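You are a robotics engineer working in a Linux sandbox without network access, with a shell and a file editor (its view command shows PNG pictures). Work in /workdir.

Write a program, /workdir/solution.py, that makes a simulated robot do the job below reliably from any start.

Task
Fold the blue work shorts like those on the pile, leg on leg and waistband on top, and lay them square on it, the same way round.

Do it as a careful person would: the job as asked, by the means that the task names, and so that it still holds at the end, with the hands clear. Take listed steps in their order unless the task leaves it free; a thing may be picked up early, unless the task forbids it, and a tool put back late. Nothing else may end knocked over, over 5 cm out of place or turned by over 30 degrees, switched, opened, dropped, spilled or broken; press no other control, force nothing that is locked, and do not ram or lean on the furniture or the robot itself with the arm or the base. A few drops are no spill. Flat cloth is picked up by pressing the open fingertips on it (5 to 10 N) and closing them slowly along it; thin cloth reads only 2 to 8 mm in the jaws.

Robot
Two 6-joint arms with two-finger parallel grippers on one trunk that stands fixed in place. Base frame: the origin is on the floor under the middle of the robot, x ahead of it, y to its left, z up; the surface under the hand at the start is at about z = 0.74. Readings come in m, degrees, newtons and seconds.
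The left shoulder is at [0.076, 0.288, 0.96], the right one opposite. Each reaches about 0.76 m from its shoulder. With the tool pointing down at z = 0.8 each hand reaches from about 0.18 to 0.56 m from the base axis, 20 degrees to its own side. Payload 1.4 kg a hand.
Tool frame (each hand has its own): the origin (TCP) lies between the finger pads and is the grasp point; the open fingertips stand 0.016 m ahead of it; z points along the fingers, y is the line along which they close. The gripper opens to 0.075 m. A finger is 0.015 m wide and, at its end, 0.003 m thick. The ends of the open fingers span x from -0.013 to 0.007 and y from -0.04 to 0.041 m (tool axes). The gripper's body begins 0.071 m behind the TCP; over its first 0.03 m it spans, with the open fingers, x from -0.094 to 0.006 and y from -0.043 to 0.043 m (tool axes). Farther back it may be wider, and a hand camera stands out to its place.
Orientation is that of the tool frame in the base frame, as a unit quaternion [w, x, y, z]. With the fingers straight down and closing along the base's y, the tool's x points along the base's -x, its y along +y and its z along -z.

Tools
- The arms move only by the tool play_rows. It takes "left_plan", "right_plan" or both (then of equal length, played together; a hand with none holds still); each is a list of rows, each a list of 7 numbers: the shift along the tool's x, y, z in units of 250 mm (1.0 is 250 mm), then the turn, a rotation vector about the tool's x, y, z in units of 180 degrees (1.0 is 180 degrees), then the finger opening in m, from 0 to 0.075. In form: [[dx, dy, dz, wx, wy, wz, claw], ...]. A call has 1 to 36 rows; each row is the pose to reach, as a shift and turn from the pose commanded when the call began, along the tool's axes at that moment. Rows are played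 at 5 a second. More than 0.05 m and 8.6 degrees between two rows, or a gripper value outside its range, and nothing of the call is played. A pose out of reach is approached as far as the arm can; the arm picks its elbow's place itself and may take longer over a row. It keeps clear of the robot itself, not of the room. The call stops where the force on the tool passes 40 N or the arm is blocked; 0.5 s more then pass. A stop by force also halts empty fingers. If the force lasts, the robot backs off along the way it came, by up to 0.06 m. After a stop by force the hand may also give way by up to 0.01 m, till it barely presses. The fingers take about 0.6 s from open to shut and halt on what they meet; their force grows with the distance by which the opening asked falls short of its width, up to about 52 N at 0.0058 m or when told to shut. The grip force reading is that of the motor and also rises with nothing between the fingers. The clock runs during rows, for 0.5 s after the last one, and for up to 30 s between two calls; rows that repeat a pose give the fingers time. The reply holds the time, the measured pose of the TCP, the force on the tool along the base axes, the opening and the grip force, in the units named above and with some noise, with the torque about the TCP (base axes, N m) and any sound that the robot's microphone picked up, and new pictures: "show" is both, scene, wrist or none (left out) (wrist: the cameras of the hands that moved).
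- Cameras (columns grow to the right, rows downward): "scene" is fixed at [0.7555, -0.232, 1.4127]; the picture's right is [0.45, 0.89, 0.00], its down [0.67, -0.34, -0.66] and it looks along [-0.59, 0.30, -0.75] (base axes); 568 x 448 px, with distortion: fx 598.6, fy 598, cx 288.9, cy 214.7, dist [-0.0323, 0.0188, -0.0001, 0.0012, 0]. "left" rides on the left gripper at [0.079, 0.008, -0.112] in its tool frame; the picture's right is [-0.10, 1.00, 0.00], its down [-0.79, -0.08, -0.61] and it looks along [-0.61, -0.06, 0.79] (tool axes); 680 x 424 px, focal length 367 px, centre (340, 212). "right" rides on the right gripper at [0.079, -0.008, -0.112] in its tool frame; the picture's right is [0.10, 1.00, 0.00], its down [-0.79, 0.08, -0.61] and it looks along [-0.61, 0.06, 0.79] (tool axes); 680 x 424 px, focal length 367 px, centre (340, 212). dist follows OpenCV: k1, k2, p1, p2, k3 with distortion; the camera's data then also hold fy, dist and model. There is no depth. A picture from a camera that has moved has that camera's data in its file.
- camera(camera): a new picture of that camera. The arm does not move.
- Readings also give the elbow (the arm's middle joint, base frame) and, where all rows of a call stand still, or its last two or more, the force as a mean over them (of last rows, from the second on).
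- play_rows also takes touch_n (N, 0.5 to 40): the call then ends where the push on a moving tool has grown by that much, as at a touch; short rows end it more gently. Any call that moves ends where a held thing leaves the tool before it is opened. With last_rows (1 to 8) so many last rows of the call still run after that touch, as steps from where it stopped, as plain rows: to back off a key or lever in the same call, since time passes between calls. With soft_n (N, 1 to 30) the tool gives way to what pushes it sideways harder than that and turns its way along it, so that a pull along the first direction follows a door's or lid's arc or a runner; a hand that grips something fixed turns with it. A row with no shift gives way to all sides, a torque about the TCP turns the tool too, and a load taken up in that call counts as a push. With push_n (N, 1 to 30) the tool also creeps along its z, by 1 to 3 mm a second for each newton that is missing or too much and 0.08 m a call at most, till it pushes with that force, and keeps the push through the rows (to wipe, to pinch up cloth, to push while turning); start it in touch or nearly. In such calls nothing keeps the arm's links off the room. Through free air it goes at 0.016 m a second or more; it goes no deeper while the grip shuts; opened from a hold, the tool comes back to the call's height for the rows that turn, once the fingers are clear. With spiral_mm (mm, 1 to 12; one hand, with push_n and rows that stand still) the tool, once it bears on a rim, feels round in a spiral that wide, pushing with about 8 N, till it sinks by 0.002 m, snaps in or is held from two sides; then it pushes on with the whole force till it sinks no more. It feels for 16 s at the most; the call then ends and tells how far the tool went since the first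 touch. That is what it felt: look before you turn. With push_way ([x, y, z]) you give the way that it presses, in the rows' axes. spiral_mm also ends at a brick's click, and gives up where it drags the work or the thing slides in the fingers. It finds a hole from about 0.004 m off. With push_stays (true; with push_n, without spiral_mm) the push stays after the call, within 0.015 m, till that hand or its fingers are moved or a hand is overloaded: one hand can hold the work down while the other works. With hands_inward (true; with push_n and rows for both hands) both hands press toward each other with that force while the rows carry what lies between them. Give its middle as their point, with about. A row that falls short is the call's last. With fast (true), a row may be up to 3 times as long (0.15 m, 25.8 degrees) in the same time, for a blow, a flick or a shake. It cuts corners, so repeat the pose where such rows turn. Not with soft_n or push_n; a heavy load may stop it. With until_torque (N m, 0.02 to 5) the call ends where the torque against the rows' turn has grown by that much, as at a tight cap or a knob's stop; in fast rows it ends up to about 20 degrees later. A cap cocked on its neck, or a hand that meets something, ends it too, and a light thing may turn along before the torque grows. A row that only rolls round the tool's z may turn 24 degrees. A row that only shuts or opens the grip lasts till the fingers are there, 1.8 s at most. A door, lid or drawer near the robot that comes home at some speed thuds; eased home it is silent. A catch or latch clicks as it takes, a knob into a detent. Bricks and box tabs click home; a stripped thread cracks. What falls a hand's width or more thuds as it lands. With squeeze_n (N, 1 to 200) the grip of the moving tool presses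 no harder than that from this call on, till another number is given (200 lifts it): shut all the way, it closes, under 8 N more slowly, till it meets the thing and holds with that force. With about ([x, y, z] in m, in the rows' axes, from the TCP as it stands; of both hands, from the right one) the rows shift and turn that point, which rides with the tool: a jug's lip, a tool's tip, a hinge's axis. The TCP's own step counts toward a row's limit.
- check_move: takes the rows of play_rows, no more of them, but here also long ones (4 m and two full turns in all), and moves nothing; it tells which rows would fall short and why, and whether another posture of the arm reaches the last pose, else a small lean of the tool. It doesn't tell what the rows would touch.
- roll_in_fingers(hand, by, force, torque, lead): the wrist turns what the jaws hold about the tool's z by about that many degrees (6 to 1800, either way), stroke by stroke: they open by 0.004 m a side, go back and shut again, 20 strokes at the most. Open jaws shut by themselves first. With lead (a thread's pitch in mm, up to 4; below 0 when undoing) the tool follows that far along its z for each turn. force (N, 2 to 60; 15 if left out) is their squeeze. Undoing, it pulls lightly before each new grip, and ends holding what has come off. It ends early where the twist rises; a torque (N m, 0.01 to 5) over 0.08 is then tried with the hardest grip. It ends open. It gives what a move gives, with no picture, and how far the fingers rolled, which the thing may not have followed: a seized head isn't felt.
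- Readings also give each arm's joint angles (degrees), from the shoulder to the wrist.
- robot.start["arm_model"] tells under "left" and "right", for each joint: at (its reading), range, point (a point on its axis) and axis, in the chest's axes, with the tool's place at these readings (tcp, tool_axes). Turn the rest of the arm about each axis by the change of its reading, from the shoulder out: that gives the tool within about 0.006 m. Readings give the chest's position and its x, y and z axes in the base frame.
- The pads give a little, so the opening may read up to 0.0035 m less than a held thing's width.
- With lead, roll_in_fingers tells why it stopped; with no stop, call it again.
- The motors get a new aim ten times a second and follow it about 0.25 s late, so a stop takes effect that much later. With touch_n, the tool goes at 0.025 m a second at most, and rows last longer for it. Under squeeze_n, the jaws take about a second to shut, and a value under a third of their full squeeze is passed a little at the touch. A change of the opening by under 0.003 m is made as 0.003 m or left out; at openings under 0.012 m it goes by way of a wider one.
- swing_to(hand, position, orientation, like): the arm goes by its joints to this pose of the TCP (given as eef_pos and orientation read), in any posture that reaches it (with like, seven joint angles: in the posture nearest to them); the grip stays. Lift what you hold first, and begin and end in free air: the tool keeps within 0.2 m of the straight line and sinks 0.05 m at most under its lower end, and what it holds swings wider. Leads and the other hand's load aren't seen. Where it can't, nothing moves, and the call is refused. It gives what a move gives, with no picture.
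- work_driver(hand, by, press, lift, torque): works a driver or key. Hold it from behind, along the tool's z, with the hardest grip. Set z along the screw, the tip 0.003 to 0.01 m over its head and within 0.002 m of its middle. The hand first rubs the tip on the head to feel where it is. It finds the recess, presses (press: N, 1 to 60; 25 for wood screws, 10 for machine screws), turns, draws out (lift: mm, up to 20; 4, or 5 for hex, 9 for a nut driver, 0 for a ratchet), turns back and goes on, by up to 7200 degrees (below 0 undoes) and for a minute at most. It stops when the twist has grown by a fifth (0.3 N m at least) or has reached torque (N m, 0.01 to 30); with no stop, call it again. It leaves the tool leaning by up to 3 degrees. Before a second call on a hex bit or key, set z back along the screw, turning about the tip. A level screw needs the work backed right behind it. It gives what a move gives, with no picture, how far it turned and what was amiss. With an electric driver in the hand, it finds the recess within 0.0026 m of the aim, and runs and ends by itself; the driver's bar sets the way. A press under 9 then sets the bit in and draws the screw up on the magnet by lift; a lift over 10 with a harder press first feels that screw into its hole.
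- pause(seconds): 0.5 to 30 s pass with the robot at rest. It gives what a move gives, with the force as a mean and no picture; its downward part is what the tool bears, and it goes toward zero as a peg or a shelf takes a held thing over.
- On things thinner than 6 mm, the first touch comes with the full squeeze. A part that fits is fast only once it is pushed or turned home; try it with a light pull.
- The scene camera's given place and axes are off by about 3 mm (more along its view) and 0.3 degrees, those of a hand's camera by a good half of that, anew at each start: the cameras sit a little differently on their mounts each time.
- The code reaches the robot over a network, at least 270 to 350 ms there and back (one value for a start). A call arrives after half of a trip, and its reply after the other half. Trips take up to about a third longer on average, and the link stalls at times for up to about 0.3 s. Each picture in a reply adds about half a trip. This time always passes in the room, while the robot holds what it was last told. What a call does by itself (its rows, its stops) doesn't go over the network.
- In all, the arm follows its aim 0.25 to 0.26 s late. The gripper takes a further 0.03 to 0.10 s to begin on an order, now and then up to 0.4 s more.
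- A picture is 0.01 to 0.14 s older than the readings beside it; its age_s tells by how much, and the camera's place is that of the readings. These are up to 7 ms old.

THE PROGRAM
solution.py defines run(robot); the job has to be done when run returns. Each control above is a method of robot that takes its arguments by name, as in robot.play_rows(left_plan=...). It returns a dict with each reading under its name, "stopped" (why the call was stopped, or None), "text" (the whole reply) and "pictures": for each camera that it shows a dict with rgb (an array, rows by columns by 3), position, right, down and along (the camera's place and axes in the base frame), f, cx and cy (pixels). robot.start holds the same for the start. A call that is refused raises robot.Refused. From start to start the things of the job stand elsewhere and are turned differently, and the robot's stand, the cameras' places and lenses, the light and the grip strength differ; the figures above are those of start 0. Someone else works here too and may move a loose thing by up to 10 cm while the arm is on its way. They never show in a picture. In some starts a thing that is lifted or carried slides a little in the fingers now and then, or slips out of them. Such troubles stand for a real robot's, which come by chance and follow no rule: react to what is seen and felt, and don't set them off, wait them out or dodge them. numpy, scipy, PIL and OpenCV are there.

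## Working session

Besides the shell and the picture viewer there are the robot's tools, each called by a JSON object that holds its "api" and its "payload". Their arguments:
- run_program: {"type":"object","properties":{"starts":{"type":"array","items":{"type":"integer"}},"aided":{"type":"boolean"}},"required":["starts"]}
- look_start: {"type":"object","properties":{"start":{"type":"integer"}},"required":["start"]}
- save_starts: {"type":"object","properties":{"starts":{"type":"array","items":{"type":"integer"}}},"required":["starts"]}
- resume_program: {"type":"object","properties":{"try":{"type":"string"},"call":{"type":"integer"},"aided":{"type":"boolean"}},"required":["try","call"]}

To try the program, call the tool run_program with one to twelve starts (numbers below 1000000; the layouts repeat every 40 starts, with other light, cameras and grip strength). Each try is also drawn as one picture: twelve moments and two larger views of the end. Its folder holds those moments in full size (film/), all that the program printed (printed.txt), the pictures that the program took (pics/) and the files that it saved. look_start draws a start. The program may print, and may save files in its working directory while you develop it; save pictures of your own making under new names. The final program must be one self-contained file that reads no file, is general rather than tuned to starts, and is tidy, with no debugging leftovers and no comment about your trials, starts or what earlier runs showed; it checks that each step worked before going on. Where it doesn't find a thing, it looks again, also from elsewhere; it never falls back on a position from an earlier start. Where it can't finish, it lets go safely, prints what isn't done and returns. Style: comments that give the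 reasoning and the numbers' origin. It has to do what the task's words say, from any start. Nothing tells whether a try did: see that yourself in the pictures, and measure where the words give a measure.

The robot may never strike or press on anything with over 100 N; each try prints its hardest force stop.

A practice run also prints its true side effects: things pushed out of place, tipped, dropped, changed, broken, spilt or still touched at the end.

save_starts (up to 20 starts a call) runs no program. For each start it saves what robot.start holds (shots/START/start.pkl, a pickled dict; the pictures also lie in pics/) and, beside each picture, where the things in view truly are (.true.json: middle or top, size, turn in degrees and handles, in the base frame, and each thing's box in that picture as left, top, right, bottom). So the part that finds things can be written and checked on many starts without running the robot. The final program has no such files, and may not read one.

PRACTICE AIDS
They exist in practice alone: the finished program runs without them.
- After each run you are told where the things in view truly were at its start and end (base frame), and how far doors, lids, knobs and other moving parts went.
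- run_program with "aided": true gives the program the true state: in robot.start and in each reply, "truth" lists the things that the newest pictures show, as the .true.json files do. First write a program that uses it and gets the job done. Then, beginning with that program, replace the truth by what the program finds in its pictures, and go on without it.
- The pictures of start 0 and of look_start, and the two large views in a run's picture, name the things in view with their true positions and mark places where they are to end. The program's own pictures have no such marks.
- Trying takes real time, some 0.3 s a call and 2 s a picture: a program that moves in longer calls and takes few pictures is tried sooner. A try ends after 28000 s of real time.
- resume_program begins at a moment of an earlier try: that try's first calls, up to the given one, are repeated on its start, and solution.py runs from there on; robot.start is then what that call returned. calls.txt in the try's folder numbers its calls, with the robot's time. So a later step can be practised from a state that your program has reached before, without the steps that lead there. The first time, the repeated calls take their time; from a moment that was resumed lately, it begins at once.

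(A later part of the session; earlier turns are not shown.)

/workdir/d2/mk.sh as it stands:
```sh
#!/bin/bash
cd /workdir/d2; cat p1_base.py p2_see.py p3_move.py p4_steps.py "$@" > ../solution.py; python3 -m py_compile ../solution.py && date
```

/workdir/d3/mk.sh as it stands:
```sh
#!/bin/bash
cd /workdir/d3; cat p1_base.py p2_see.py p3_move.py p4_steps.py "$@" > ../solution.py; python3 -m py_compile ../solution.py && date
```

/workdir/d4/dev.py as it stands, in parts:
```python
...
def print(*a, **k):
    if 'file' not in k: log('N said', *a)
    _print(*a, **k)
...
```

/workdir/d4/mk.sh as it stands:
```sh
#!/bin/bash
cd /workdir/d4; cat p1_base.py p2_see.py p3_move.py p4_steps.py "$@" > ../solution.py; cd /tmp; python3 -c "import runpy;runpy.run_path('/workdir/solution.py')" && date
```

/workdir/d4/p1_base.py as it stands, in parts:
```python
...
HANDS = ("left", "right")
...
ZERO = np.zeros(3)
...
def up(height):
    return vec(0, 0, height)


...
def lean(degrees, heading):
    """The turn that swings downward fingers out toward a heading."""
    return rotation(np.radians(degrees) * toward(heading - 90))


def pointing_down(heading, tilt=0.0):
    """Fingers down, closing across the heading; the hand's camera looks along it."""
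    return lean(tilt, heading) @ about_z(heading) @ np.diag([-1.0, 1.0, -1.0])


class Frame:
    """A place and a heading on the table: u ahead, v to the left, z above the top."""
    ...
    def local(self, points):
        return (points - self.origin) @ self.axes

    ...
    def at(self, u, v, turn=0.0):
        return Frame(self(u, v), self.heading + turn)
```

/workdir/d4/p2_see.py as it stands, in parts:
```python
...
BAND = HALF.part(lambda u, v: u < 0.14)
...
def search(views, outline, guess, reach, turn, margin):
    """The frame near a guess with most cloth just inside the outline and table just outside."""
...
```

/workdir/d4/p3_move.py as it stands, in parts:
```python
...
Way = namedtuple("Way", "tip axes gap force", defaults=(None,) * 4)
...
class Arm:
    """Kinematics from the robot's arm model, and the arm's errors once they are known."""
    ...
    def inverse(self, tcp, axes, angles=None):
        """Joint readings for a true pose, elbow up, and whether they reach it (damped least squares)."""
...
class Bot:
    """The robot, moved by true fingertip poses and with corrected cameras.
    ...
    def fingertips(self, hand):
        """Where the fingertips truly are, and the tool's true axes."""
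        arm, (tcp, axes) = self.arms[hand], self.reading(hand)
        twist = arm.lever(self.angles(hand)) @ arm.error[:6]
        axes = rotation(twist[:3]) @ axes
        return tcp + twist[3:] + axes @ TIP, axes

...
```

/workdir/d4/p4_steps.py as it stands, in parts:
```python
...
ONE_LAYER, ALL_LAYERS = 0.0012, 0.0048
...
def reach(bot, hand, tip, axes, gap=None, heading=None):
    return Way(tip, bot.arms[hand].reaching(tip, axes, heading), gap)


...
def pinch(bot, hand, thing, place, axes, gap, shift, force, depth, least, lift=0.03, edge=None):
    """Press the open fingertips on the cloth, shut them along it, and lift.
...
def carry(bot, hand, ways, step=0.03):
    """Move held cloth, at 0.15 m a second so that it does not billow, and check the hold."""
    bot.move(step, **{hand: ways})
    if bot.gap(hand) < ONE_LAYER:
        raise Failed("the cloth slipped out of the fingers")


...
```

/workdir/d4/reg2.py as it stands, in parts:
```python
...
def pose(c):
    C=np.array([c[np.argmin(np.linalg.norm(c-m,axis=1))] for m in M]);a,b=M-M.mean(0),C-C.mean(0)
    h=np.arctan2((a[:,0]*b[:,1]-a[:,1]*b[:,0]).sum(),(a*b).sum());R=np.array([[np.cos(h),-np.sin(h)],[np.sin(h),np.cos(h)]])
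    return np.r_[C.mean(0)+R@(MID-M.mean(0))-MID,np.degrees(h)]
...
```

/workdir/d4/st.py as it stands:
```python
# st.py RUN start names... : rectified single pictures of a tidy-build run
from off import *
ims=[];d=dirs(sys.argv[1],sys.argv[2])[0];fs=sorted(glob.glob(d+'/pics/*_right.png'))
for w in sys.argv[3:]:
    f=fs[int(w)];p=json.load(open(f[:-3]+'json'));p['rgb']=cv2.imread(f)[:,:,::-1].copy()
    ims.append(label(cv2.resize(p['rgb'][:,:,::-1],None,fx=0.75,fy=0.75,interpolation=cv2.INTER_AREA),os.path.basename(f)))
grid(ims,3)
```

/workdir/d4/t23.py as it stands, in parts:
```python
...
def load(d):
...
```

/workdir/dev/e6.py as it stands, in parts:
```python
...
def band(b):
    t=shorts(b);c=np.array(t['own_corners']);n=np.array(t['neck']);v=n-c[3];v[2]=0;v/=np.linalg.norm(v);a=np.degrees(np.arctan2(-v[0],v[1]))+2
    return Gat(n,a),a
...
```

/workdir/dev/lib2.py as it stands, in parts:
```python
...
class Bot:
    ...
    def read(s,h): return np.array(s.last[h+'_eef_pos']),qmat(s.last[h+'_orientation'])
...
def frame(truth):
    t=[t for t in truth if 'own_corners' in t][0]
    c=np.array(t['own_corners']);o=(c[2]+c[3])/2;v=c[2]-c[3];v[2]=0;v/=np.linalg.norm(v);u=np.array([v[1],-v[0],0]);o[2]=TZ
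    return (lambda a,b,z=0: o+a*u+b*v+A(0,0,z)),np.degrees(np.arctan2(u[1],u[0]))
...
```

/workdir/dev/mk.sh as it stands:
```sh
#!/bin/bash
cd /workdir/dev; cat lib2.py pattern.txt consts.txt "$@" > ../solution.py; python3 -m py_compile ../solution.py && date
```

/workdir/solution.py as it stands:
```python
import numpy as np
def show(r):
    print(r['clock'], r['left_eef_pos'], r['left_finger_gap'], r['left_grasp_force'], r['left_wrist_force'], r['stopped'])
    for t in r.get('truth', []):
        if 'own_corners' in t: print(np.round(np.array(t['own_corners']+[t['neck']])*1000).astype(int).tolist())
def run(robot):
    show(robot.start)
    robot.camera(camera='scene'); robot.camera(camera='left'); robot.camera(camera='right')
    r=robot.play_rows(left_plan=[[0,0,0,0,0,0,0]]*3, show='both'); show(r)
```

View /workdir/pics/m.jpg

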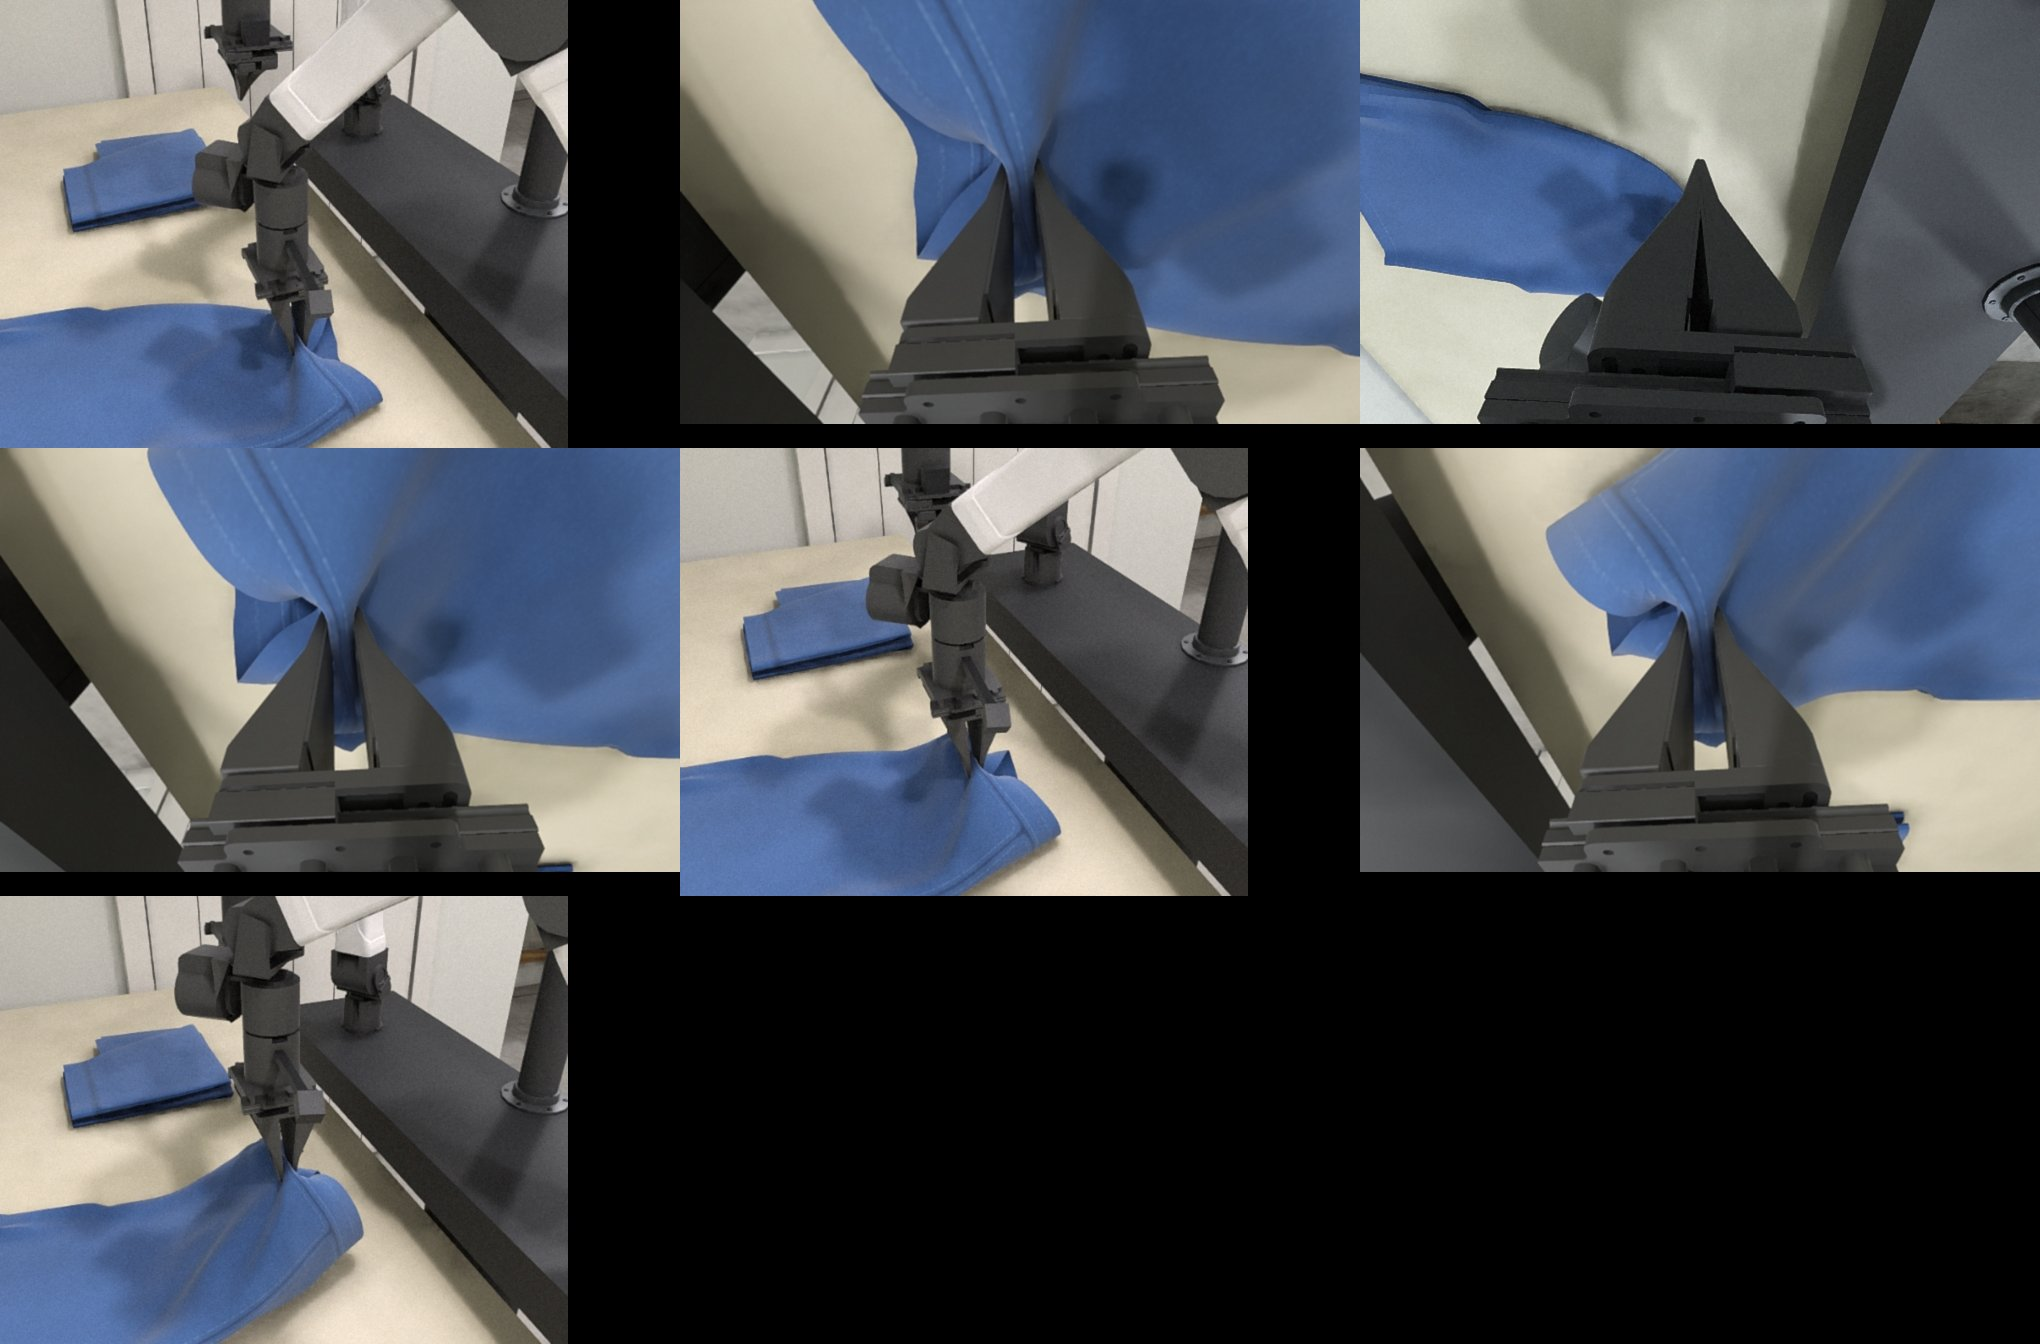

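```bash
cd /workdir/d4; cp /tmp/keep.py ../solution.py; grep -n -A22 "fold_band/pinch" ../runs/043_start1065/log.txt | cut -c1-220 | head -40; cat t52.py; ls ../runs | sed 's/_start.*//' | sort | uniq -c | tr '\n' ' '
```

```text
86:[103.2|613] fold_band/pinch |l [291 63 805] e[ 2 -4 1] F[0 0 1] g69.7 q[ 51 28 108 43 90 -39]
87-     T HR(708 -139 743) HL(715 -127 760) WL(259 -18 763) WR(238 -6 748) N(245 173 759) top 25
88-N conflict pinch BAND 0.0
89:[106.2|632] fold_band/pinch |l [288 63 745] e[-1 -3 1] F[ 0 0 16] g69.6 q[ 51 36 112 32 89 -39]
90-     T HR(708 -139 743) HL(715 -127 760) WL(259 -17 763) WR(238 -6 748) N(244 172 758) top 25
91:[108.9|674] fold_band/pinch |l [300 68 744] e[-23 1 0] F[-4 -1 17] g11.3 q[ 48 39 105 38 87 -42]
92-     T HR(704 -138 743) HL(711 -125 760) WL(261 4 774) WR(249 14 752) N(243 156 758) top 37
93:[111.3|725] fold_band/pinch |l [319 67 780] e[-4 0 -4] F[ 1 -2 -2] g11.1 q[ 46 34 103 42 89 -43]
94-     T HR(704 -138 743) HL(711 -125 760) WL(281 2 800) WR(275 14 754) N(250 135 758) top 63
95-N gap 11.1
96-[114.0|751] fold_band/carry |l [250 83 939] e[ 0 -2 -1] F[ 3 -3 -1] g11.1 q[ 54 10 99 70 90 -36]
97-     T HR(538 -112 743) HL(546 -99 760) WL(212 15 952) WR(212 35 900) N(180 144 908) top 221
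98-[115.3|764] fold_band |r [ 313 -190 981] e[ 2 -1 -1] F[ 1 1 -1] g0.0 q[ 30 5 96 80 88 -62]
99-     T HR(538 -112 743) HL(546 -100 760) WL(211 15 952) WR(211 35 900) N(181 144 907) top 220
100-N conflict merit LEGS 0.0
101-N conflict merit LEGS 0.0
102-N LEGS.fold_band (72 214 -0.7) 0.96 0.0 HR(470 -321 3) HL(478 -309 20) WL(142 -198 212) WR(141 -178 160) N(110 -69 167) top 220
103-N conflict merit LEGS 0.0
104-N conflict merit LEGS 0.0
105-N LEGS.fold_band (72 214 -0.7) 0.96 0.0 HR(470 -321 3) HL(478 -309 20) WL(142 -198 212) WR(141 -178 160) N(110 -69 167) top 220
106-[119.5|811] fold_band/carry |l [532 110 771] e[-7 -2 1] F[-5 2 1] g11.1 q[ 26 67 45 65 91 -64]
107-     T HR(538 -112 743) HL(546 -100 760) WL(500 35 790) WR(485 50 763) N(463 181 785) top 55
108-[121.7|839] fold_band |l [547 113 835] e[-1 1 -5] F[ 7 -3 1] g35.1 q[ 26 59 47 66 93 -64]
109-     T HR(538 -112 743) HL(546 -100 760) WL(548 32 799) WR(498 37 769) N(467 180 789) top 60
110-[124.0|853] unroll_band/look/look_from_both_sides |l [434 240 952] e[ 2 -1 -1] F[ 2 -1 0] g0.0 q[ 15 26 75 77 90 -63] |r [ 429 -131 953] e[-2 4 0] F[-5 -4 -3] g0.0 q[ 28 34 62 81 88 -53]
111-     T HR(538 -112 743) HL(546 -100 760) WL(548 32 799) WR(498 37 769) N(467 180 790) top 60
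112-N conflict merit PAIR_WITHOUT_BAND 0.0
113-N conflict merit PAIR_WITHOUT_BAND 0.0
114-N PAIR_WITHOUT_BAND.unroll_band (348 196 1.8) 0.89 0.0 HR(180 -314 3) HL(188 -302 20) WL(194 -170 59) WR(144 -164 29) N(118 -20 50) top 60
115-[127.0|856] unroll_band |l [413 96 839] e[ 2 -2 -1] F[ 1 -1 1] g0.0 q[ 42 24 110 26 106 -49]
from off import *
import re
I=lambda s:np.array(re.findall(r'-?\d+\.?\d*',s),float)
b=Bot(FakeRobot(0));out=[]
for run in sys.argv[1:]:
  for d in dirs(run):
    L=open(d+'/log.txt').read().split('\n');G=lambda t:[l for l in L if l.startswith('N '+t)]
    if not G('end') or 'HR' not in G('end')[-1] or not G('PAIR.line_up'): continue
    l=G('HALF.fold_band')[0];f=I(l[l.index('('):l.index(')')]);F=Frame(f[:2]/1000,f[2]);T=I(l[l.index('HR'):])
    v=views(b,d,'foldband',cams='l')[0];rays=v.border@v.axes;P=F.local(v._hit(rays,0.003))[:,:2]*1000;P=P[P[:,1]>-70]
    m=lambda a,c:np.median(P[(P[:,0]>a)&(P[:,0]<c),1]) if ((P[:,0]>a)&(P[:,0]<c)).any() else np.nan
    e=G('PAIR.line_up')[-1];E=I(e[e.index('HR'):]);z=G('end')[-1];Z=I(z[z.index('HR'):])
    out.append((run,num(d),m(20,100),m(130,200),m(250,285),m(330,380),m(420,465),T[6]-T[9],T[7]-T[10],T[3]-T[0],T[4]-T[1],E[15],Z[15],E[6]-E[9]))
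for o in sorted(out,key=lambda o:-o[11])[:14]: print(o[0],o[1],'edge',np.round(o[2:7]),'step',round(o[4]-o[5]),'dW',o[7:9],'dH',o[9:11],'top',o[11:13])
for run in sys.argv[1:]:
    A=np.array([o[2:] for o in out if o[0]==run],float);print(run,len(A),'edge',np.nanmean(A[:,:5],0).round(),'step',np.sort(A[:,2]-A[:,3]).round().astype(int),'dW',A[:,5:7].mean(0).round(),'dH',A[:,7:9].mean(0).round(),'top',np.sort(A[:,9]).astype(int))
A=np.array([o[2:] for o in out],float);A=A[~np.isnan(A).any(1)];step=A[:,2]-A[:,3];top=np.minimum(A[:,9],48)
print('n',len(A))
for nm,y in (('step',step),('top',top),('end top',np.minimum(A[:,10],76))):
    X=np.c_[np.ones(len(A)),A[:,5:9]-A[:,5:9].mean(0)];c,*_=np.linalg.lstsq(X,y,rcond=None);r=y-X@c;se=r.std()*np.sqrt(np.diag(np.linalg.inv(X.T@X)))
    print(nm,y.std().round(1),r.std().round(1),' '.join(f'{n}={a:.2f}({b:.2f})' for n,a,b in zip(['c','dWu','dWv','dHu','dHv'],c,se)))
for o in out:
    if o[0]=='043': print(o[1],np.round(o[2:7]),'dW',np.array(o[7:9]),'dH',np.array(o[9:11]),'top',np.array(o[11:13]),'mis',o[13])
      1 002       1 004       4 005       5 006      10 007       8 008       9 009       8 010       8 011       8 012      10 013      12 014      12 015      12 016      12 017      12 018      12 019      12 020      12 021      12 022      12 023      12 024      12 025      12 026      12 027      12 028      12 029       2 030      12 031      12 032      12 033       8 034      12 035       8 036      12 037       6 038       9 039       9 040       9 041      10 042      12 043      12 044       1 045       1 046       1 047 
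```

```bash
cd /workdir/d4; cat > t54.py <<'E'
import glob,re,sys,numpy as np
I=lambda s:np.array(re.findall(r'-?\d+\.?\d*',s),float)
rows=[]
for d in sorted(glob.glob('../runs/0[234]*_start*')):
    try: L=open(d+'/log.txt').read().split('\n')
    except: continue
    ix=[i for i,l in enumerate(L) if 'fold_band/pinch |l' in l]; c=[i for i,l in enumerate(L) if 'fold_band/carry |l' in l]
    if len(ix)<4 or not c or not L[ix[0]+1].strip().startswith('T'): continue
    T=lambda i:I(L[i+1])[:15].reshape(5,3); P=lambda i:I(L[i].split('|l')[1].split(' e')[0]); g=lambda i:float(re.search(r' g([\d.]+)',L[i]).group(1))
    try:
        t0,t2,t3,t4=T(ix[1]),T(ix[-2]),T(ix[-1]),T(c[0])
    except Exception as e: continue
    # near finger to the band edges
    p=P(ix[1]); 
    def edge(W,N): return W[0]+(N[0]-W[0])*(p[1]-W[1])/(N[1]-W[1])
    near=p[0]-35
    rows.append((d[8:],g(ix[-1]),near-edge(t0[2],t0[4]),near-edge(t0[3],t0[4]),p[1]-t0[3,1],t0[4,1]-p[1],t3[2,2]-t3[3,2],t4[2,2]-t4[3,2],t4[3,2]-740,t4[4,2]-740,(t4[1,0]-t4[0,0])-(t0[1,0]-t0[0,0]),(t2[0,0]-t0[0,0])))
print('name gap inUp inLow toWR toN dz1 dz2 zWR zN hemslip legdrag')
A=np.array([r[1:] for r in rows])
print(len(A)); print(np.percentile(A,[0,5,25,50,75,95,100],axis=0).round(1))
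for r in sorted(rows,key=lambda r:r[8])[:15]: print(r[0],np.round(r[1:],1))
print()
for r in rows:
    if r[0][:3] in('043','042'): print(r[0],np.round(r[1:],1))
E
python3 -c "
import numpy as np;np.set_printoptions(suppress=True,linewidth=200);exec(open('t54.py').read())"
```

```text
name gap inUp inLow toWR toN dz1 dz2 zWR zN hemslip legdrag
133
[[  6.6  -7.4  -0.9  69.   88.   19.   14.  143.  141.   -7.  -12. ]
 [  7.2  -3.    2.9  76.   96.6  24.6  25.6 152.6 147.   -5.  -10. ]
 [  7.8   1.6   8.1  81.  104.   29.   32.  159.  156.   -3.   -7. ]
 [  8.3   3.8   9.4  84.  107.   33.   37.  165.  160.   -2.   -5. ]
 [  8.8   5.8  10.5  88.  109.   36.   42.  177.  166.   -1.   -3. ]
 [ 11.1   7.5  11.6  92.8 112.   41.4  52.4 187.4 179.4   0.   -1. ]
 [ 12.9   9.8  15.  100.  114.   51.   68.  202.  192.    1.    0. ]]
024_start80 [ 12.9   8.    9.   94.  101.   36.   56.  143.  147.   -2.   -3. ]
023_start92 [  7.9   7.4  10.9  81.  111.   39.   51.  146.  160.    0.   -5. ]
031_start75 [  8.1   6.3  10.8  83.  108.   36.   53.  147.  158.   -3.   -9. ]
023_start42 [  8.6   6.6   9.9  83.  108.   35.   56.  148.  158.   -1.   -9. ]
031_start1034 [  8.2   7.6  12.4  85.  109.   33.   49.  148.  156.   -1.   -9. ]
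031_start115 [  9.   -0.5   9.3  79.  109.   42.   68.  149.  161.   -1.   -3. ]
022_start12 [  6.8   4.9  11.4  77.  110.   28.   38.  152.  159.   -2.   -3. ]
040_start1066 [  8.6   5.1   9.   85.  107.   38.   53.  153.  157.   -3.   -8. ]
031_start1018 [  8.3   6.4  11.   88.  105.   31.   43.  155.  162.   -1.  -11. ]
036_start75 [  8.7   4.7  10.6  84.  107.   37.   49.  155.  158.   -4.   -4. ]
041_start1052 [ 11.5   5.7   8.9  87.  104.   35.   43.  155.  160.   -2.   -9. ]
020_start29 [  8.3   4.6  11.5  82.  108.   36.   45.  156.  164.   -3.   -7. ]
020_start31 [  9.   -1.6   2.8  88.  106.   37.   45.  156.  163.   -3.   -7. ]
024_start132 [  8.8   8.1  10.6  84.  108.   33.   41.  156.  167.   -3.   -3. ]
039_start1052 [  8.9   6.8   9.   87.  106.   36.   42.  156.  163.   -1.  -11. ]

042_start1046 [  8.   -2.8  10.6  81.  105.   33.   34.  175.  165.   -3.   -7. ]
042_start1051 [  7.8   3.7   8.9  88.   97.   19.   14.  202.  166.   -3.   -5. ]
042_start1059 [  8.1  -2.7  11.1  88.   93.   27.   24.  180.  160.   -1.   -6. ]
042_start1065 [  6.9   5.5  15.   74.  111.   36.   46.  156.  164.   -7.  -11. ]
042_start1066 [  7.6  -0.4   8.4  88.   93.   35.   29.  180.  183.   -6.   -5. ]
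042_start1072 [  6.6   3.6  11.6  74.  101.   34.   31.  171.  162.   -2.   -4. ]
042_start1075 [  7.    0.6  11.1  77.  104.   29.   56.  160.  168.   -5.   -3. ]
042_start1076 [  7.4   0.1   9.1  85.  104.   32.   27.  181.  158.   -2.   -4. ]
042_start12 [  7.5   2.4  10.5  81.   99.   37.   37.  171.  179.   -1.   -7. ]
042_start75 [  7.8   3.7  10.3  87.   96.   38.   36.  162.  176.   -2.   -4. ]
043_start1018 [  7.5   2.4   9.3  85.   98.   33.   32.  160.  182.   -1.   -2. ]
043_start1019 [  8.4  -3.4   9.2  86.   93.   22.   20.  183.  186.    0.   -2. ]
043_start1028 [  8.3  -2.4   8.9  84.  108.   36.   36.  179.  166.   -2.   -1. ]
043_start1034 [  7.2   0.3  11.6  83.  109.   29.   31.  181.  154.   -1.   -4. ]
043_start1046 [  8.8   2.2  10.7  81.  109.   39.   47.  158.  161.   -1.  -10. ]
043_start1052 [  7.4   2.8   9.9  89.   94.   39.   41.  165.  182.   -4.   -6. ]
043_start1059 [  8.6  -3.3  10.6  84.  107.   36.   37.  174.  163.   -2.   -3. ]
043_start1065 [ 11.1   0.3  12.7  69.  109.   46.   52.  160.  168.    1.   -4. ]
043_start1072 [  8.2   2.4   9.   76.  103.   37.   32.  187.  162.   -2.   -5. ]
043_start1075 [  7.8   2.5  11.   78.  106.   34.   31.  185.  168.   -4.   -3. ]
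043_start1076 [  8.1  -1.    7.1  88.  100.   19.   20.  195.  165.   -1.   -2. ]
043_start115 [  8.8  -3.9  10.4  77.  107.   40.   43.  170.  167.   -1.   -5. ]
```

```bash
cd /workdir/d4; cat off.py; echo ------; cat dry.py; echo -----; head -40 x7.py; cat ../runs/044_start1087/pics/048_left.json; ls ../shots | tr '\n' ' '
```

```text
import pickle,glob,os,sys,json,time
for f in ('p1_base.py','p2_see.py','p3_move.py'): exec(open('/workdir/d4/'+f).read())
np.set_printoptions(precision=3,suppress=True,linewidth=200)
def dirs(run,which='all'):
    ds=sorted(glob.glob(f'/workdir/runs/{run}_*'),key=lambda d:int(d.split('start')[1].split('_')[0]))
    return ds if which=='all' else [glob.glob(f'/workdir/runs/{run}_*start{s}')[0] for s in str(which).split(',')]
def num(d): return int(d.split('start')[1].split('_')[0])
class FakeRobot:
    def __init__(s,k): s.start=pickle.load(open(f'/workdir/shots/{k%40}/start.pkl','rb'))
def oldview(b,f,err=True):
    p=pickle.load(open(f,'rb'));b.reply=p['read']
    if err:
        for h in HANDS: b.arms[h].error=p['x'][h]
    b.reply=dict(b.reply,pictures={p['cam']:p});return b.view(p['cam'])
def views(b,d,tag,err=True,cams='lr'): return [oldview(b,f,err) for f in sorted(glob.glob(f'{d}/s???_{tag}_[{cams}].pkl'))]
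def shorts(b): return [t for t in b.reply['truth'] if 'own_corners' in t][0]
def tframe(b):
    c=np.array(shorts(b)['own_corners']);return Frame((c[2]+c[3])/2,heading_of(c[2]-c[3])-90)
def diff(a,t): return np.round(np.r_[t.local(a.origin)[:2]*1000,a.heading-t.heading],1)
def ortho(V,pics,x,y,res,z):
    X,Y=np.meshgrid(np.arange(x[1],x[0],-res),np.arange(y[1],y[0],-res),indexing='ij');P=np.stack([X,Y,np.full_like(X,TABLE+z)],-1)
    best=np.zeros(X.shape);out=np.zeros(X.shape+(3,),np.uint8)
    for v,rgb in zip(V,pics):
        s=(P-v.position)@v.axes.T;uv=(s[...,:2]/np.maximum(s[...,2:],1e-3)*v.focal+v.centre).clip(-9,9999).astype(np.float32)
        im=cv2.remap(np.ascontiguousarray(rgb[:,:,::-1]),uv[...,0],uv[...,1],cv2.INTER_LINEAR)
        m=cv2.morphologyEx((v.kind==0).astype(np.uint8),cv2.MORPH_OPEN,np.ones((7,7)));m=cv2.dilate(m,np.ones((5,5)))
        ok=cv2.remap((1-0.95*m).astype(np.float32),uv[...,0],uv[...,1],cv2.INTER_NEAREST)
        d=P-v.position;w=ok*np.abs(d[...,2])/(d**2).sum(-1);k=w>best;out[k]=im[k];best[k]=w[k]
    return np.clip(255*(out/255.)**0.8,0,255).astype(np.uint8)
def dots(im,P,x,y,res,col):
    r=np.rint((x[1]-P[:,0])/res).astype(int);c=np.rint((y[1]-P[:,1])/res).astype(int);k=(r>=0)&(r<im.shape[0])&(c>=0)&(c<im.shape[1]);im[r[k],c[k]]=col
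def world(o,f): return f.origin[:2]+o.points@f.axes[:2,:2].T
def grid(ims,cols,out='/workdir/pics/m.jpg'):
    h=max(i.shape[0] for i in ims);w=max(i.shape[1] for i in ims);ims=[np.pad(i,((0,h-i.shape[0]+2),(0,w-i.shape[1]+2),(0,0))) for i in ims]
    while len(ims)%cols: ims.append(ims[0]*0)
    cv2.imwrite(out,np.vstack([np.hstack(ims[i:i+cols]) for i in range(0,len(ims),cols)]),[cv2.IMWRITE_JPEG_QUALITY,90])
def label(im,t): cv2.putText(im,t,(4,14),0,0.5,(0,0,255),1,cv2.LINE_AA);return im
------
# kinematic dry run: perfect arm, locate() returns its guess
import inspect,sys,pickle,os,numpy as np
os.makedirs('/tmp/dry',exist_ok=True);os.chdir('/tmp/dry')
exec(open('/workdir/dev/piles.txt').read())
src=open('/workdir/solution.py').read()
for k in map(int,sys.argv[1].split(',')):
    G={};exec(src,G);st=pickle.load(open(f'/workdir/shots/{k}/start.pkl','rb'));Rot=G['Rotation']
    class R:
        start=st
        class Refused(Exception): pass
        def __init__(s):
            s.arm={h:G['Arm'](st['arm_model'][h],np.array(st['chest position'])) for h in G['HANDS']};s.r=dict(st);s.q={h:s.arm[h].at.copy() for h in s.arm};s.pose={}
            for h in s.arm: w,x,y,z=st[h+'_orientation'];s.pose[h]=(np.array(st[h+'_eef_pos']),Rot.from_quat([x,y,z,w]).as_matrix())
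        def play_rows(s,show=None,**k):
            r=s.r=dict(s.r)
            for h in s.arm:
                if h+'_plan' not in k: continue
                rows=np.array(k[h+'_plan']);p0,R0=s.pose[h];pp,RR=p0,R0;bad=[];zs=[p0[2]];assert 1<=len(rows)<=36 and rows[:,6].min()>=0 and rows[:,6].max()<=0.075
                for row in rows:
                    p=p0+R0@row[:3]*0.25;Q=R0@G['rotation'](row[3:6]*np.pi);d=np.linalg.norm(p-pp);a=np.degrees(np.linalg.norm(G['rotation_vector'](RR.T@Q)))
                    if d>0.05 or a>8.6: print(' ROW too long',round(d,3),round(a,1),r['clock'],p.round(3),np.degrees(s.q[h]).round(),[f.function for f in inspect.stack()[1:9]])
                    q,ok=s.arm[h].inverse(p,Q,s.q[h]);s.q[h]=q;pp,RR=p,Q;e=np.linalg.norm(s.arm[h].forward(q)[0]-p)
                    lim=np.degrees(np.minimum(q-s.arm[h].least,s.arm[h].most-q))
                    if not ok and (e>0.009 or lim[5]<0.1): bad.append((round(e,3),p.round(2).tolist(),np.degrees(q).round().tolist()))
                    zs.append(p[2])
                who=[f.function for f in inspect.stack()[1:9] if f.function not in('move','run','<module>')]
                if bad: print(' noreach',h,len(bad),max(bad),who)
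                if 'travel' in who and min(zs)<min(zs[0],zs[-1])-0.01 and min(zs)<0.85: print(' dips',np.round([zs[0],min(zs),zs[-1]],3),who)
                s.pose[h]=(p,Q);x,y,z,w=Rot.from_matrix(Q).as_quat();r[h+'_eef_pos']=p;r[h+'_orientation']=[w,x,y,z];r[h+'_finger_gap']=max(row[6],0.008 if p[2]<0.99 and row[6]==0 and any(f.function in('pinch','carry') for f in inspect.stack()[1:6]) else 0);r[h+'_joint angles']=np.degrees(np.insert(q,2,0))
            r['clock']+=len(rows)/5+0.9;return r
    rob=R();b=G['Bot'](rob);V=[G['View'](st['pictures'][c]) for c in ('left','right','scene')];flat=G['search'](V,G['FLAT'],G['Frame']((0.22,0),0),0.24,30,0.03);flat=G['Frame'](flat.origin,4)
    G['Bot'].view=lambda s,c:None;G['search']=lambda *a:flat;G['calibrate']=lambda v,f:(f,{h:np.zeros(12) for h in G['HANDS']});G['support']=lambda *a:1.0;G['conflict']=lambda *a:0;G['evidence']=lambda *a:np.ones(3)
    x,y,a={**PILES,17:(0.381,-0.518,-84),25:(0.454,-0.515,-112),22:(0.382,-0.611,-76),15:(0.397,-0.581,-72),19:(0.475,-0.62,-109),18:(0.405,-0.541,-76)}.get(k,(0.4,-0.5,-90));PF=G['Frame']((x,y),a+90).at(-0.131,0.158);G['locate']=lambda v,o,g,*a,**k:PF if inspect.stack()[1].function=='find_pile' else g;G['fit']=lambda v,o,g,*a:g
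    print('start',k);G['run'](rob);print('  clock',round(rob.r['clock']),np.round(G.get('LEANS',0)))
-----
def smooth_top(bot, job):
    on_pile('laid', bot)
    start = job.pile(0.195, -0.155)
    glide(bot, "right", start, start + 0.03 * toward(job.pile.heading + 10), gap=0.0, force=4, height=0.039)
rewire()
_run = run
def run(robot):
    k = int(robot.start['pictures']['scene']['position'][0] * 1e4) % 2
    X[:] = ((0.007, -0.012, 0.012, 0.005), (0.01, -0.017, 0.017, 0.007))[k]; log('N variant', 'AB'[k])
    _run(robot)
{"position": [0.3174, 0.1454, 0.9272], "right": [0.9877, -0.1426, -0.0642], "down": [-0.0747, -0.7906, 0.6077], "along": [-0.1374, -0.5955, -0.7916], "f": 367.1, "cx": 340.0, "cy": 212.0, "age_s": 0.033}0 1 10 11 12 13 14 15 16 17 18 19 2 20 21 22 23 24 25 26 27 28 29 3 30 31 32 33 34 35 36 37 38 39 4 5 6 7 8 9 
```

{"api": "save_starts", "payload": {"starts": [1087]}}

```text
shots/1087: start.pkl, pics/000_scene.true.json, pics/000_right.true.json, pics/000_left.true.json
```

```bash
cd /workdir/d4; cat > replay.py <<'E'
# offline replay of an unaided try from its pictures; dumps the program's state
import sys,pickle,glob,json,inspect,numpy as np
from PIL import Image
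np.set_printoptions(precision=4,suppress=True,linewidth=200)
d=sys.argv[1];k=int(d.split('start')[1]);stop=int(sys.argv[2])
G={};exec(open(d+'/solution.py').read(),G);st=pickle.load(open(f'/workdir/shots/{k}/start.pkl','rb'));Rot=G['Rotation'];H=G['HANDS']
files=sorted(glob.glob(d+'/pics/*.json'));groups={}
for f in files: groups.setdefault(int(f.split('/')[-1][:3]),[]).append(f)
order=sorted(groups)[1:]
def cam(p): return np.array(p['position']),Rot.from_matrix(np.array([p['right'],p['down'],p['along']]).T).as_matrix()
class Stop(Exception): pass
class R:
    start=st
    class Refused(Exception): pass
    def __init__(s):
        s.arm={h:G['Arm'](st['arm_model'][h],np.array(st['chest position'])) for h in H};s.r=dict(st);s.q={h:s.arm[h].at.copy() for h in H};s.pose={};s.mount={};s.n=0;s.calls=[]
        for h in H:
            w,x,y,z=st[h+'_orientation'];s.pose[h]=p,Q=(np.array(st[h+'_eef_pos']),Rot.from_quat([x,y,z,w]).as_matrix());c,C=cam(st['pictures'][h]);s.mount[h]=(Q.T@(c-p),Q.T@C)
    def play_rows(s,show=None,**k):
        if s.n==stop:
            f=inspect.stack();s.locals={x.function:x.frame.f_locals for x in f};raise Stop
        s.n+=1;s.calls.append(k);r=s.r=dict(s.r);r['pictures']={};g=groups[order.pop(0)] if show else []
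        for h in H:
            if h+'_plan' not in k: continue
            rows=np.array(k[h+'_plan']);p0,R0=s.pose[h]
            for row in rows:
                p=p0+R0@row[:3]*0.25;Q=R0@G['rotation'](row[3:6]*np.pi);s.q[h]=s.arm[h].inverse(p,Q,s.q[h])[0]
            s.pose[h]=(p,Q)
            for f in g:
                if h in f.split('/')[-1]:
                    pic=json.load(open(f));pic['rgb']=np.array(Image.open(f[:-4]+'png').convert('RGB'));r['pictures'][h]=pic;c,C=cam(pic);Q=C@s.mount[h][1].T;pr=c-Q@s.mount[h][0]
                    print(s.n,f[-14:],((pr-p)*1000).round(1));p=pr
            q=s.arm[h].inverse(p,Q,s.q[h])[0]
            x,y,z,w=Rot.from_matrix(Q).as_quat();r[h+'_eef_pos']=p;r[h+'_orientation']=[w,x,y,z];r[h+'_finger_gap']=max(row[6],0.008 if row[6]==0 else 0);r[h+'_joint angles']=np.degrees(np.insert(q,2,0))
        return r
rob=R()
try: G['run'](rob)
except Stop: pass
L=rob.locals;bot=L['run']['bot'];job=L['run']['job'];fb=L['fold_band']
F=lambda f:(f.origin.tolist(),float(f.heading))
W=lambda w:[np.asarray(x).tolist() for x in w]
S=dict(model=st['arm_model'],chest=st['chest position'],error={h:bot.arms[h].error.tolist() for h in H},lens={h:bot.lens[h].tolist() for h in H},commanded={h:W(bot.commanded[h]) for h in H},goal={h:W(bot.goal[h]) for h in H},half=F(fb['half']),band=F(fb['band']))
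print(S['half'],S['band'],fb['place'],fb['back'],fb['across'],fb['aside'],bot.goal['left'].tip)
open(f'state{k}_{stop}.txt','w').write(repr(json.loads(json.dumps(S,default=lambda x:np.asarray(x).tolist()))))
E
python3 replay.py ../runs/044_start1087 33; sed -n 1,200p p1_base.py
```

```text
1 /001_left.json [1.8 0.6 0.6]
1 001_right.json [3.1 0.7 0.7]
2 /002_left.json [-3.5 -1.  -0.8]
2 002_right.json [-1.9  1.9  1. ]
3 /004_left.json [-3.3  1.2  0.6]
3 004_right.json [-1.1 -1.3  2.6]
4 /005_left.json [-1.8  1.5 -1.2]
4 005_right.json [ 2.1 -0.7  2.9]
6 /009_left.json [ 2.8  0.8 -0.6]
6 009_right.json [ 3.5  0.4 -0.4]
8 /012_left.json [0.9 0.  1.3]
14 /020_left.json [-2.2 -1.4 -2.7]
14 020_right.json [-0.8 -1.5 -0.1]
16 /023_left.json [ 1.8 -0.7  1.9]
22 /033_left.json [ 2.4 -4.  -4.1]
22 033_right.json [ 1.8  1.9 -1.1]
30 /045_left.json [ 1.3 -3.5 -4.9]
30 045_right.json [-2.5  0.4 -2.9]
32 /048_left.json [ 1.6 -0.7 -3.6]
([0.2519433232618162, 0.17093654056486945, 0.74], -2.44998531867548) ([0.25052788911108137, 0.16541780072450277, 0.74], -0.1312181442347152) [0.2953 0.0553 0.74  ] 0.0029181486278230186 -0.11366347442207737 -0.09447201522997259 [0.2953 0.0553 0.744 ]
"""Fold the blue work shorts like those on the pile and lay them square on it.

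The shorts lie flat, waistband toward the robot, and the pile stands to their right.
The left half is laid on the right half, first at the waist and then at the hem; the
waistband is carried over to the hems; the folded pair is drawn onto the pile by a corner.

Blue cloth stands out against the pale table, and each stage of the folding has a known
outline. Fitting that outline to the pictures tells both where the shorts are and whether
a step has worked. Lengths are in m, angles in degrees and forces in N unless noted.
"""
from collections import namedtuple

import cv2
import numpy as np
from scipy.ndimage import map_coordinates
from scipy.spatial import cKDTree
from scipy.spatial.transform import Rotation

HANDS = ("left", "right")
SIDE = {"left": 1, "right": -1}
TABLE = 0.74                      # height of the table top, from the task
ZERO = np.zeros(3)


class Failed(Exception):
    """A step did not work; the text says what was seen or felt."""


# ---------------------------------------------------------------- geometry

def vec(*values):
    return np.array(values, float)


def up(height):
    return vec(0, 0, height)


def rotation(vector):
    return cv2.Rodrigues(np.asarray(vector, float))[0]


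def rotation_vector(matrix):
    return Rotation.from_matrix(matrix).as_rotvec()


def about_z(degrees):
    return rotation(up(np.radians(degrees)))


def toward(heading):
    return about_z(heading)[:, 0]


def heading_of(vector):
    return np.degrees(np.arctan2(vector[1], vector[0]))


def lean(degrees, heading):
    """The turn that swings downward fingers out toward a heading."""
    return rotation(np.radians(degrees) * toward(heading - 90))


def pointing_down(heading, tilt=0.0):
    """Fingers down, closing across the heading; the hand's camera looks along it."""
    return lean(tilt, heading) @ about_z(heading) @ np.diag([-1.0, 1.0, -1.0])


class Frame:
    """A place and a heading on the table: u ahead, v to the left, z above the top."""

    def __init__(self, origin, heading):
        self.origin = vec(origin[0], origin[1], TABLE)
        self.heading = heading
        self.axes = about_z(heading)
        self.u, self.v = self.axes[:, 0], self.axes[:, 1]

    def __call__(self, u, v, z=0.0):
        return self.origin + self.axes @ vec(u, v, z)

    def local(self, points):
        return (points - self.origin) @ self.axes

    def placed(self, points):
        return self.origin + points @ self.axes.T

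    def at(self, u, v, turn=0.0):
        return Frame(self(u, v), self.heading + turn)
```

```bash
cd /workdir/d4; python3 replay.py ../runs/044_start1087 32 | tail -1; cat > x8.py <<'E'


def restore(robot, S):
    bot = Bot.__new__(Bot); bot.robot, bot.reply = robot, robot.start
    bot.arms = {h: Arm(S['model'][h], np.array(S['chest'])) for h in HANDS}
    W = lambda w: Way(np.array(w[0]), np.array(w[1]), w[2], np.array(w[3]))
    bot.lens = {h: np.array(S['lens'][h]) for h in HANDS}
    bot.commanded = {h: W(S['commanded'][h]) for h in HANDS}; bot.goal = {h: W(S['goal'][h]) for h in HANDS}
    for h in HANDS: bot.arms[h].error = np.array(S['error'][h])
    return bot
def show(bot, F, tag):
    T = [t for t in bot.reply.get('truth', []) if 'own_corners' in t][0]; c = F.local(np.array(T['own_corners'] + [T['neck']]))
    print(tag, (F.local(bot.fingertips('left')[0]) * 1000).round().astype(int), round(bot.gap('left') * 1000, 1), np.round(bot.reply['left_wrist_force']).astype(int), ' '.join(n + '(' + ' '.join(f'{v*1000:.0f}' for v in p) + ')' for n, p in zip(['HR', 'HL', 'WL', 'WR', 'N'], c)))
def run(robot):
    bot = restore(robot, S); half, band = Frame(*S['half']), Frame(*S['band'])
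    mv = Bot.move
    def move(s, *a, **k):
        r = mv(s, *a, **k); show(s, band, ''); return r
    Bot.move = move
    gap, held, high = 0.07, P.get('held', 0.08), 0.2
    axes = lean(P.get('tilt', 0), half.heading) @ pointing_down(half.heading - 90)
    place = band(held - gap / 2, P.get('v', -0.11))
    across = half.local(place)[1]
    back = (0.25 - half(0, across)[0]) / half.u[0]
    aside = across + 0.14 * (0.14 - back)
    pinch(bot, "left", (BAND, band), place, axes, gap, P.get('rake', 1) * gap / 2 * half.u, P.get('force', 16), 0.004, ALL_LAYERS, 0.04)
    robot.camera(camera='left')
    def through(frame, points):
        return [reach(bot, "left", frame(u, v, z), lean(tilt, frame.heading) @ axes, heading=frame.heading) for u, v, z, tilt in points]
    carry(bot, "left", through(half, [(held + 0.02, across, 0.7 * high, 0), (min(held, back + 0.05), (across + aside) / 2, high, 0), (back, aside, high, 0)]))
    robot.camera(camera='left')
    bot.move(0.03, left=[Way(gap=0.0)])
E
cat > mkx.sh <<'E'
#!/bin/bash
cd /workdir/d4; (echo "S = $(cat state1087_32.txt)"; echo "P = dict($1)") > /tmp/st.py; ./mk.sh /tmp/st.py x8.py
E
chmod +x mkx.sh; ./mkx.sh ""
```

```text
([0.2519433232618162, 0.17093654056486945, 0.74], -2.44998531867548) ([0.25052788911108137, 0.16541780072450277, 0.74], -0.1312181442347152) [0.2953 0.0553 0.74  ] 0.0029181486278230186 -0.11366347442207737 -0.09447201522997259 [0.2953 0.0553 0.804 ]
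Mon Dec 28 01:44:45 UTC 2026
```

{"api": "resume_program", "payload": {"try": "044_start1087", "call": 33, "aided": true}}

```text
start 1087: the program ran to its end; ended at 120 s after 8 calls; force stops 0; side effects: work shorts is still touched; picture: runs/049_start1087/film.png
truly, at the start (base frame, m): blue work shorts middle [0.426, 0.0, 0.743], its own corners (two of the hem, then the upper outer ends) [[0.685, -0.3, 0.746], [0.641, 0.333, 0.746], [0.171, 0.181, 0.747], [0.199, -0.211, 0.751]], the middle of its top edge [0.185, -0.017, 0.742], 100% lying open; folded blue shorts middle [0.412, -0.501, 0.764], turned -89.0 degrees; folded blue shorts middle [0.392, -0.504, 0.748], turned -91.0 degrees
truly, at the end (base frame, m): blue work shorts middle [0.353, 0.048, 0.81], its own corners (two of the hem, then the upper outer ends) [[0.539, -0.132, 0.742], [0.546, -0.126, 0.756], [0.215, -0.002, 0.929], [0.219, 0.011, 0.904]], the middle of its top edge [0.196, 0.145, 0.907], 36% lying open; folded blue shorts middle [0.412, -0.501, 0.764], turned -89.0 degrees; folded blue shorts middle [0.392, -0.504, 0.748], turned -91.0 degrees
 [  46 -110   60] 70.0 [0 0 1] HR(454 -331 2) HL(462 -328 11) WL(8 -196 17) WR(-6 -177 7) N(4 -6 22)
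 [  45 -110    3] 70.0 [ 0  0 18] HR(454 -331 2) HL(462 -328 11) WL(7 -196 16) WR(-6 -176 7) N(4 -7 21)
 [  58 -107    4] 7.0 [-5  0 21] HR(448 -328 3) HL(455 -321 16) WL(12 -175 27) WR(8 -163 10) N(5 -26 23)
 [  74 -109   32] 7.0 [0 0 0] HR(448 -328 2) HL(455 -322 15) WL(33 -183 37) WR(33 -171 15) N(9 -43 25)
 [  1 -91 192] 7.0 [ 3 -3 -1] HR(289 -297 3) HL(296 -290 16) WL(-35 -167 189) WR(-31 -155 163) N(-54 -23 168)
 [  0 -90 192] 7.0 [ 1 -1  0] HR(289 -297 2) HL(296 -291 16) WL(-34 -167 189) WR(-31 -154 164) N(-54 -20 167)
```

```bash
cd /workdir/d4; cat >> t54.py <<'E'
print()
for r in sorted(rows,key=lambda r:-r[1])[:22]: print(r[0],np.round(r[1:],1))
print(np.corrcoef(A.T)[0].round(2)); print(np.histogram(A[:,0],np.arange(6,13.5,0.5)))
E
python3 -c "
import numpy as np;np.set_printoptions(suppress=True,linewidth=200);exec(open('t54.py').read())" | tail -26; python3 replay.py ../runs/044_start1087 34 | tail -1
```

```text
043_start115 [  8.8  -3.9  10.4  77.  107.   40.   43.  170.  167.   -1.   -5. ]

024_start80 [ 12.9   8.    9.   94.  101.   36.   56.  143.  147.   -2.   -3. ]
022_start34 [ 12.1  -2.5   2.5  90.  105.   24.   28.  179.  147.   -1.   -3. ]
023_start159 [ 11.9   3.4   8.2  90.  104.   28.   32.  182.  152.   -1.   -1. ]
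041_start1046 [ 11.5   4.2   6.6  82.  108.   33.   39.  156.  153.   -3.   -7. ]
041_start1052 [ 11.5   5.7   8.9  87.  104.   35.   43.  155.  160.   -2.   -9. ]
041_start1066 [ 11.5   1.7   4.2  92.  103.   47.   50.  162.  150.   -1.   -4. ]
023_start152 [ 11.2   3.9   7.6  80.  108.   37.   35.  173.  166.   -1.   -5. ]
043_start1065 [ 11.1   0.3  12.7  69.  109.   46.   52.  160.  168.    1.   -4. ]
024_start144 [ 10.9   5.4   9.   81.  110.   34.   43.  157.  158.   -3.   -8. ]
041_start1051 [ 10.2   4.6   5.5  84.  109.   32.   31.  175.  157.   -1.   -1. ]
038_start1072 [ 10.1   4.5   7.4  82.  108.   46.   40.  174.  172.   -1.   -6. ]
023_start145 [ 10.    3.    6.5  89.  105.   37.   39.  165.  157.   -2.   -4. ]
020_start72 [  9.6   8.6   9.9  83.  107.   29.   27.  194.  179.   -1.    0. ]
020_start79 [  9.6   6.3   9.5  89.  106.   28.   28.  187.  170.   -1.   -1. ]
020_start33 [  9.2   6.2  11.1  89.  106.   29.   36.  160.  166.   -2.   -6. ]
022_start119 [  9.2   5.    7.5  94.  101.   27.   29.  188.  166.    0.    0. ]
022_start39 [  9.2   5.6   6.9  92.  103.   26.   28.  185.  165.   -1.   -1. ]
039_start1051 [  9.2   7.5   8.7  82.  108.   30.   37.  166.  159.   -2.  -10. ]
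040_start1051 [  9.2   6.4   6.1  86.  108.   30.   28.  174.  156.   -1.   -5. ]
031_start1032 [  9.1   3.7   6.   84.  106.   36.   42.  161.  168.   -2.   -7. ]
036_start1018 [  9.1   7.7   9.7  87.  106.   28.   32.  167.  164.   -5.  -10. ]
020_start31 [  9.   -1.6   2.8  88.  106.   37.   45.  156.  163.   -3.   -7. ]
[ 1.    0.14 -0.21  0.15  0.02  0.11  0.16 -0.12 -0.09  0.24  0.04]
(array([ 0,  3,  9, 38, 22, 33, 14,  2,  3,  1,  2,  4,  1,  1]), array([ 6. ,  6.5,  7. ,  7.5,  8. ,  8.5,  9. ,  9.5, 10. , 10.5, 11. , 11.5, 12. , 12.5, 13. ]))
([0.2519433232618162, 0.17093654056486945, 0.74], -2.44998531867548) ([0.25052788911108137, 0.16541780072450277, 0.74], -0.1312181442347152) [0.2953 0.0553 0.74  ] 0.0029181486278230186 -0.11366347442207737 -0.09447201522997259 [0.3302 0.0538 0.744 ]
```

```bash
cd /workdir/d4; python3 - <<'E'
s=open('x8.py').read()
a=s.index('    pinch(bot, "left"'); b=s.index("    robot.camera(camera='left')")
s=s[:a]+'''    show(bot, band, 'start')
    if P.get('again'):
        bot.move(left=[Way(gap=g) for g in (P['again'], P['again'], P['again'], 0.75*P['again'], 0.5*P['again'], 0.25*P['again'], 0.0, 0.0)])
    bot.move(0.02, left=[Way(gap=0.0, force=ZERO), Way(bot.goal['left'].tip + up(0.04))])
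'''+s[b:]
open('x9.py','w').write(s)
E
cat > mkx.sh <<'E'
#!/bin/bash
cd /workdir/d4; (echo "S = $(cat state1087_${3:-32}.txt)"; echo "P = dict($1)") > /tmp/st.py; ./mk.sh /tmp/st.py ${2:-x8.py}
E
./mkx.sh "" x9.py 34
```

```text
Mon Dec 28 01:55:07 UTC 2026
```

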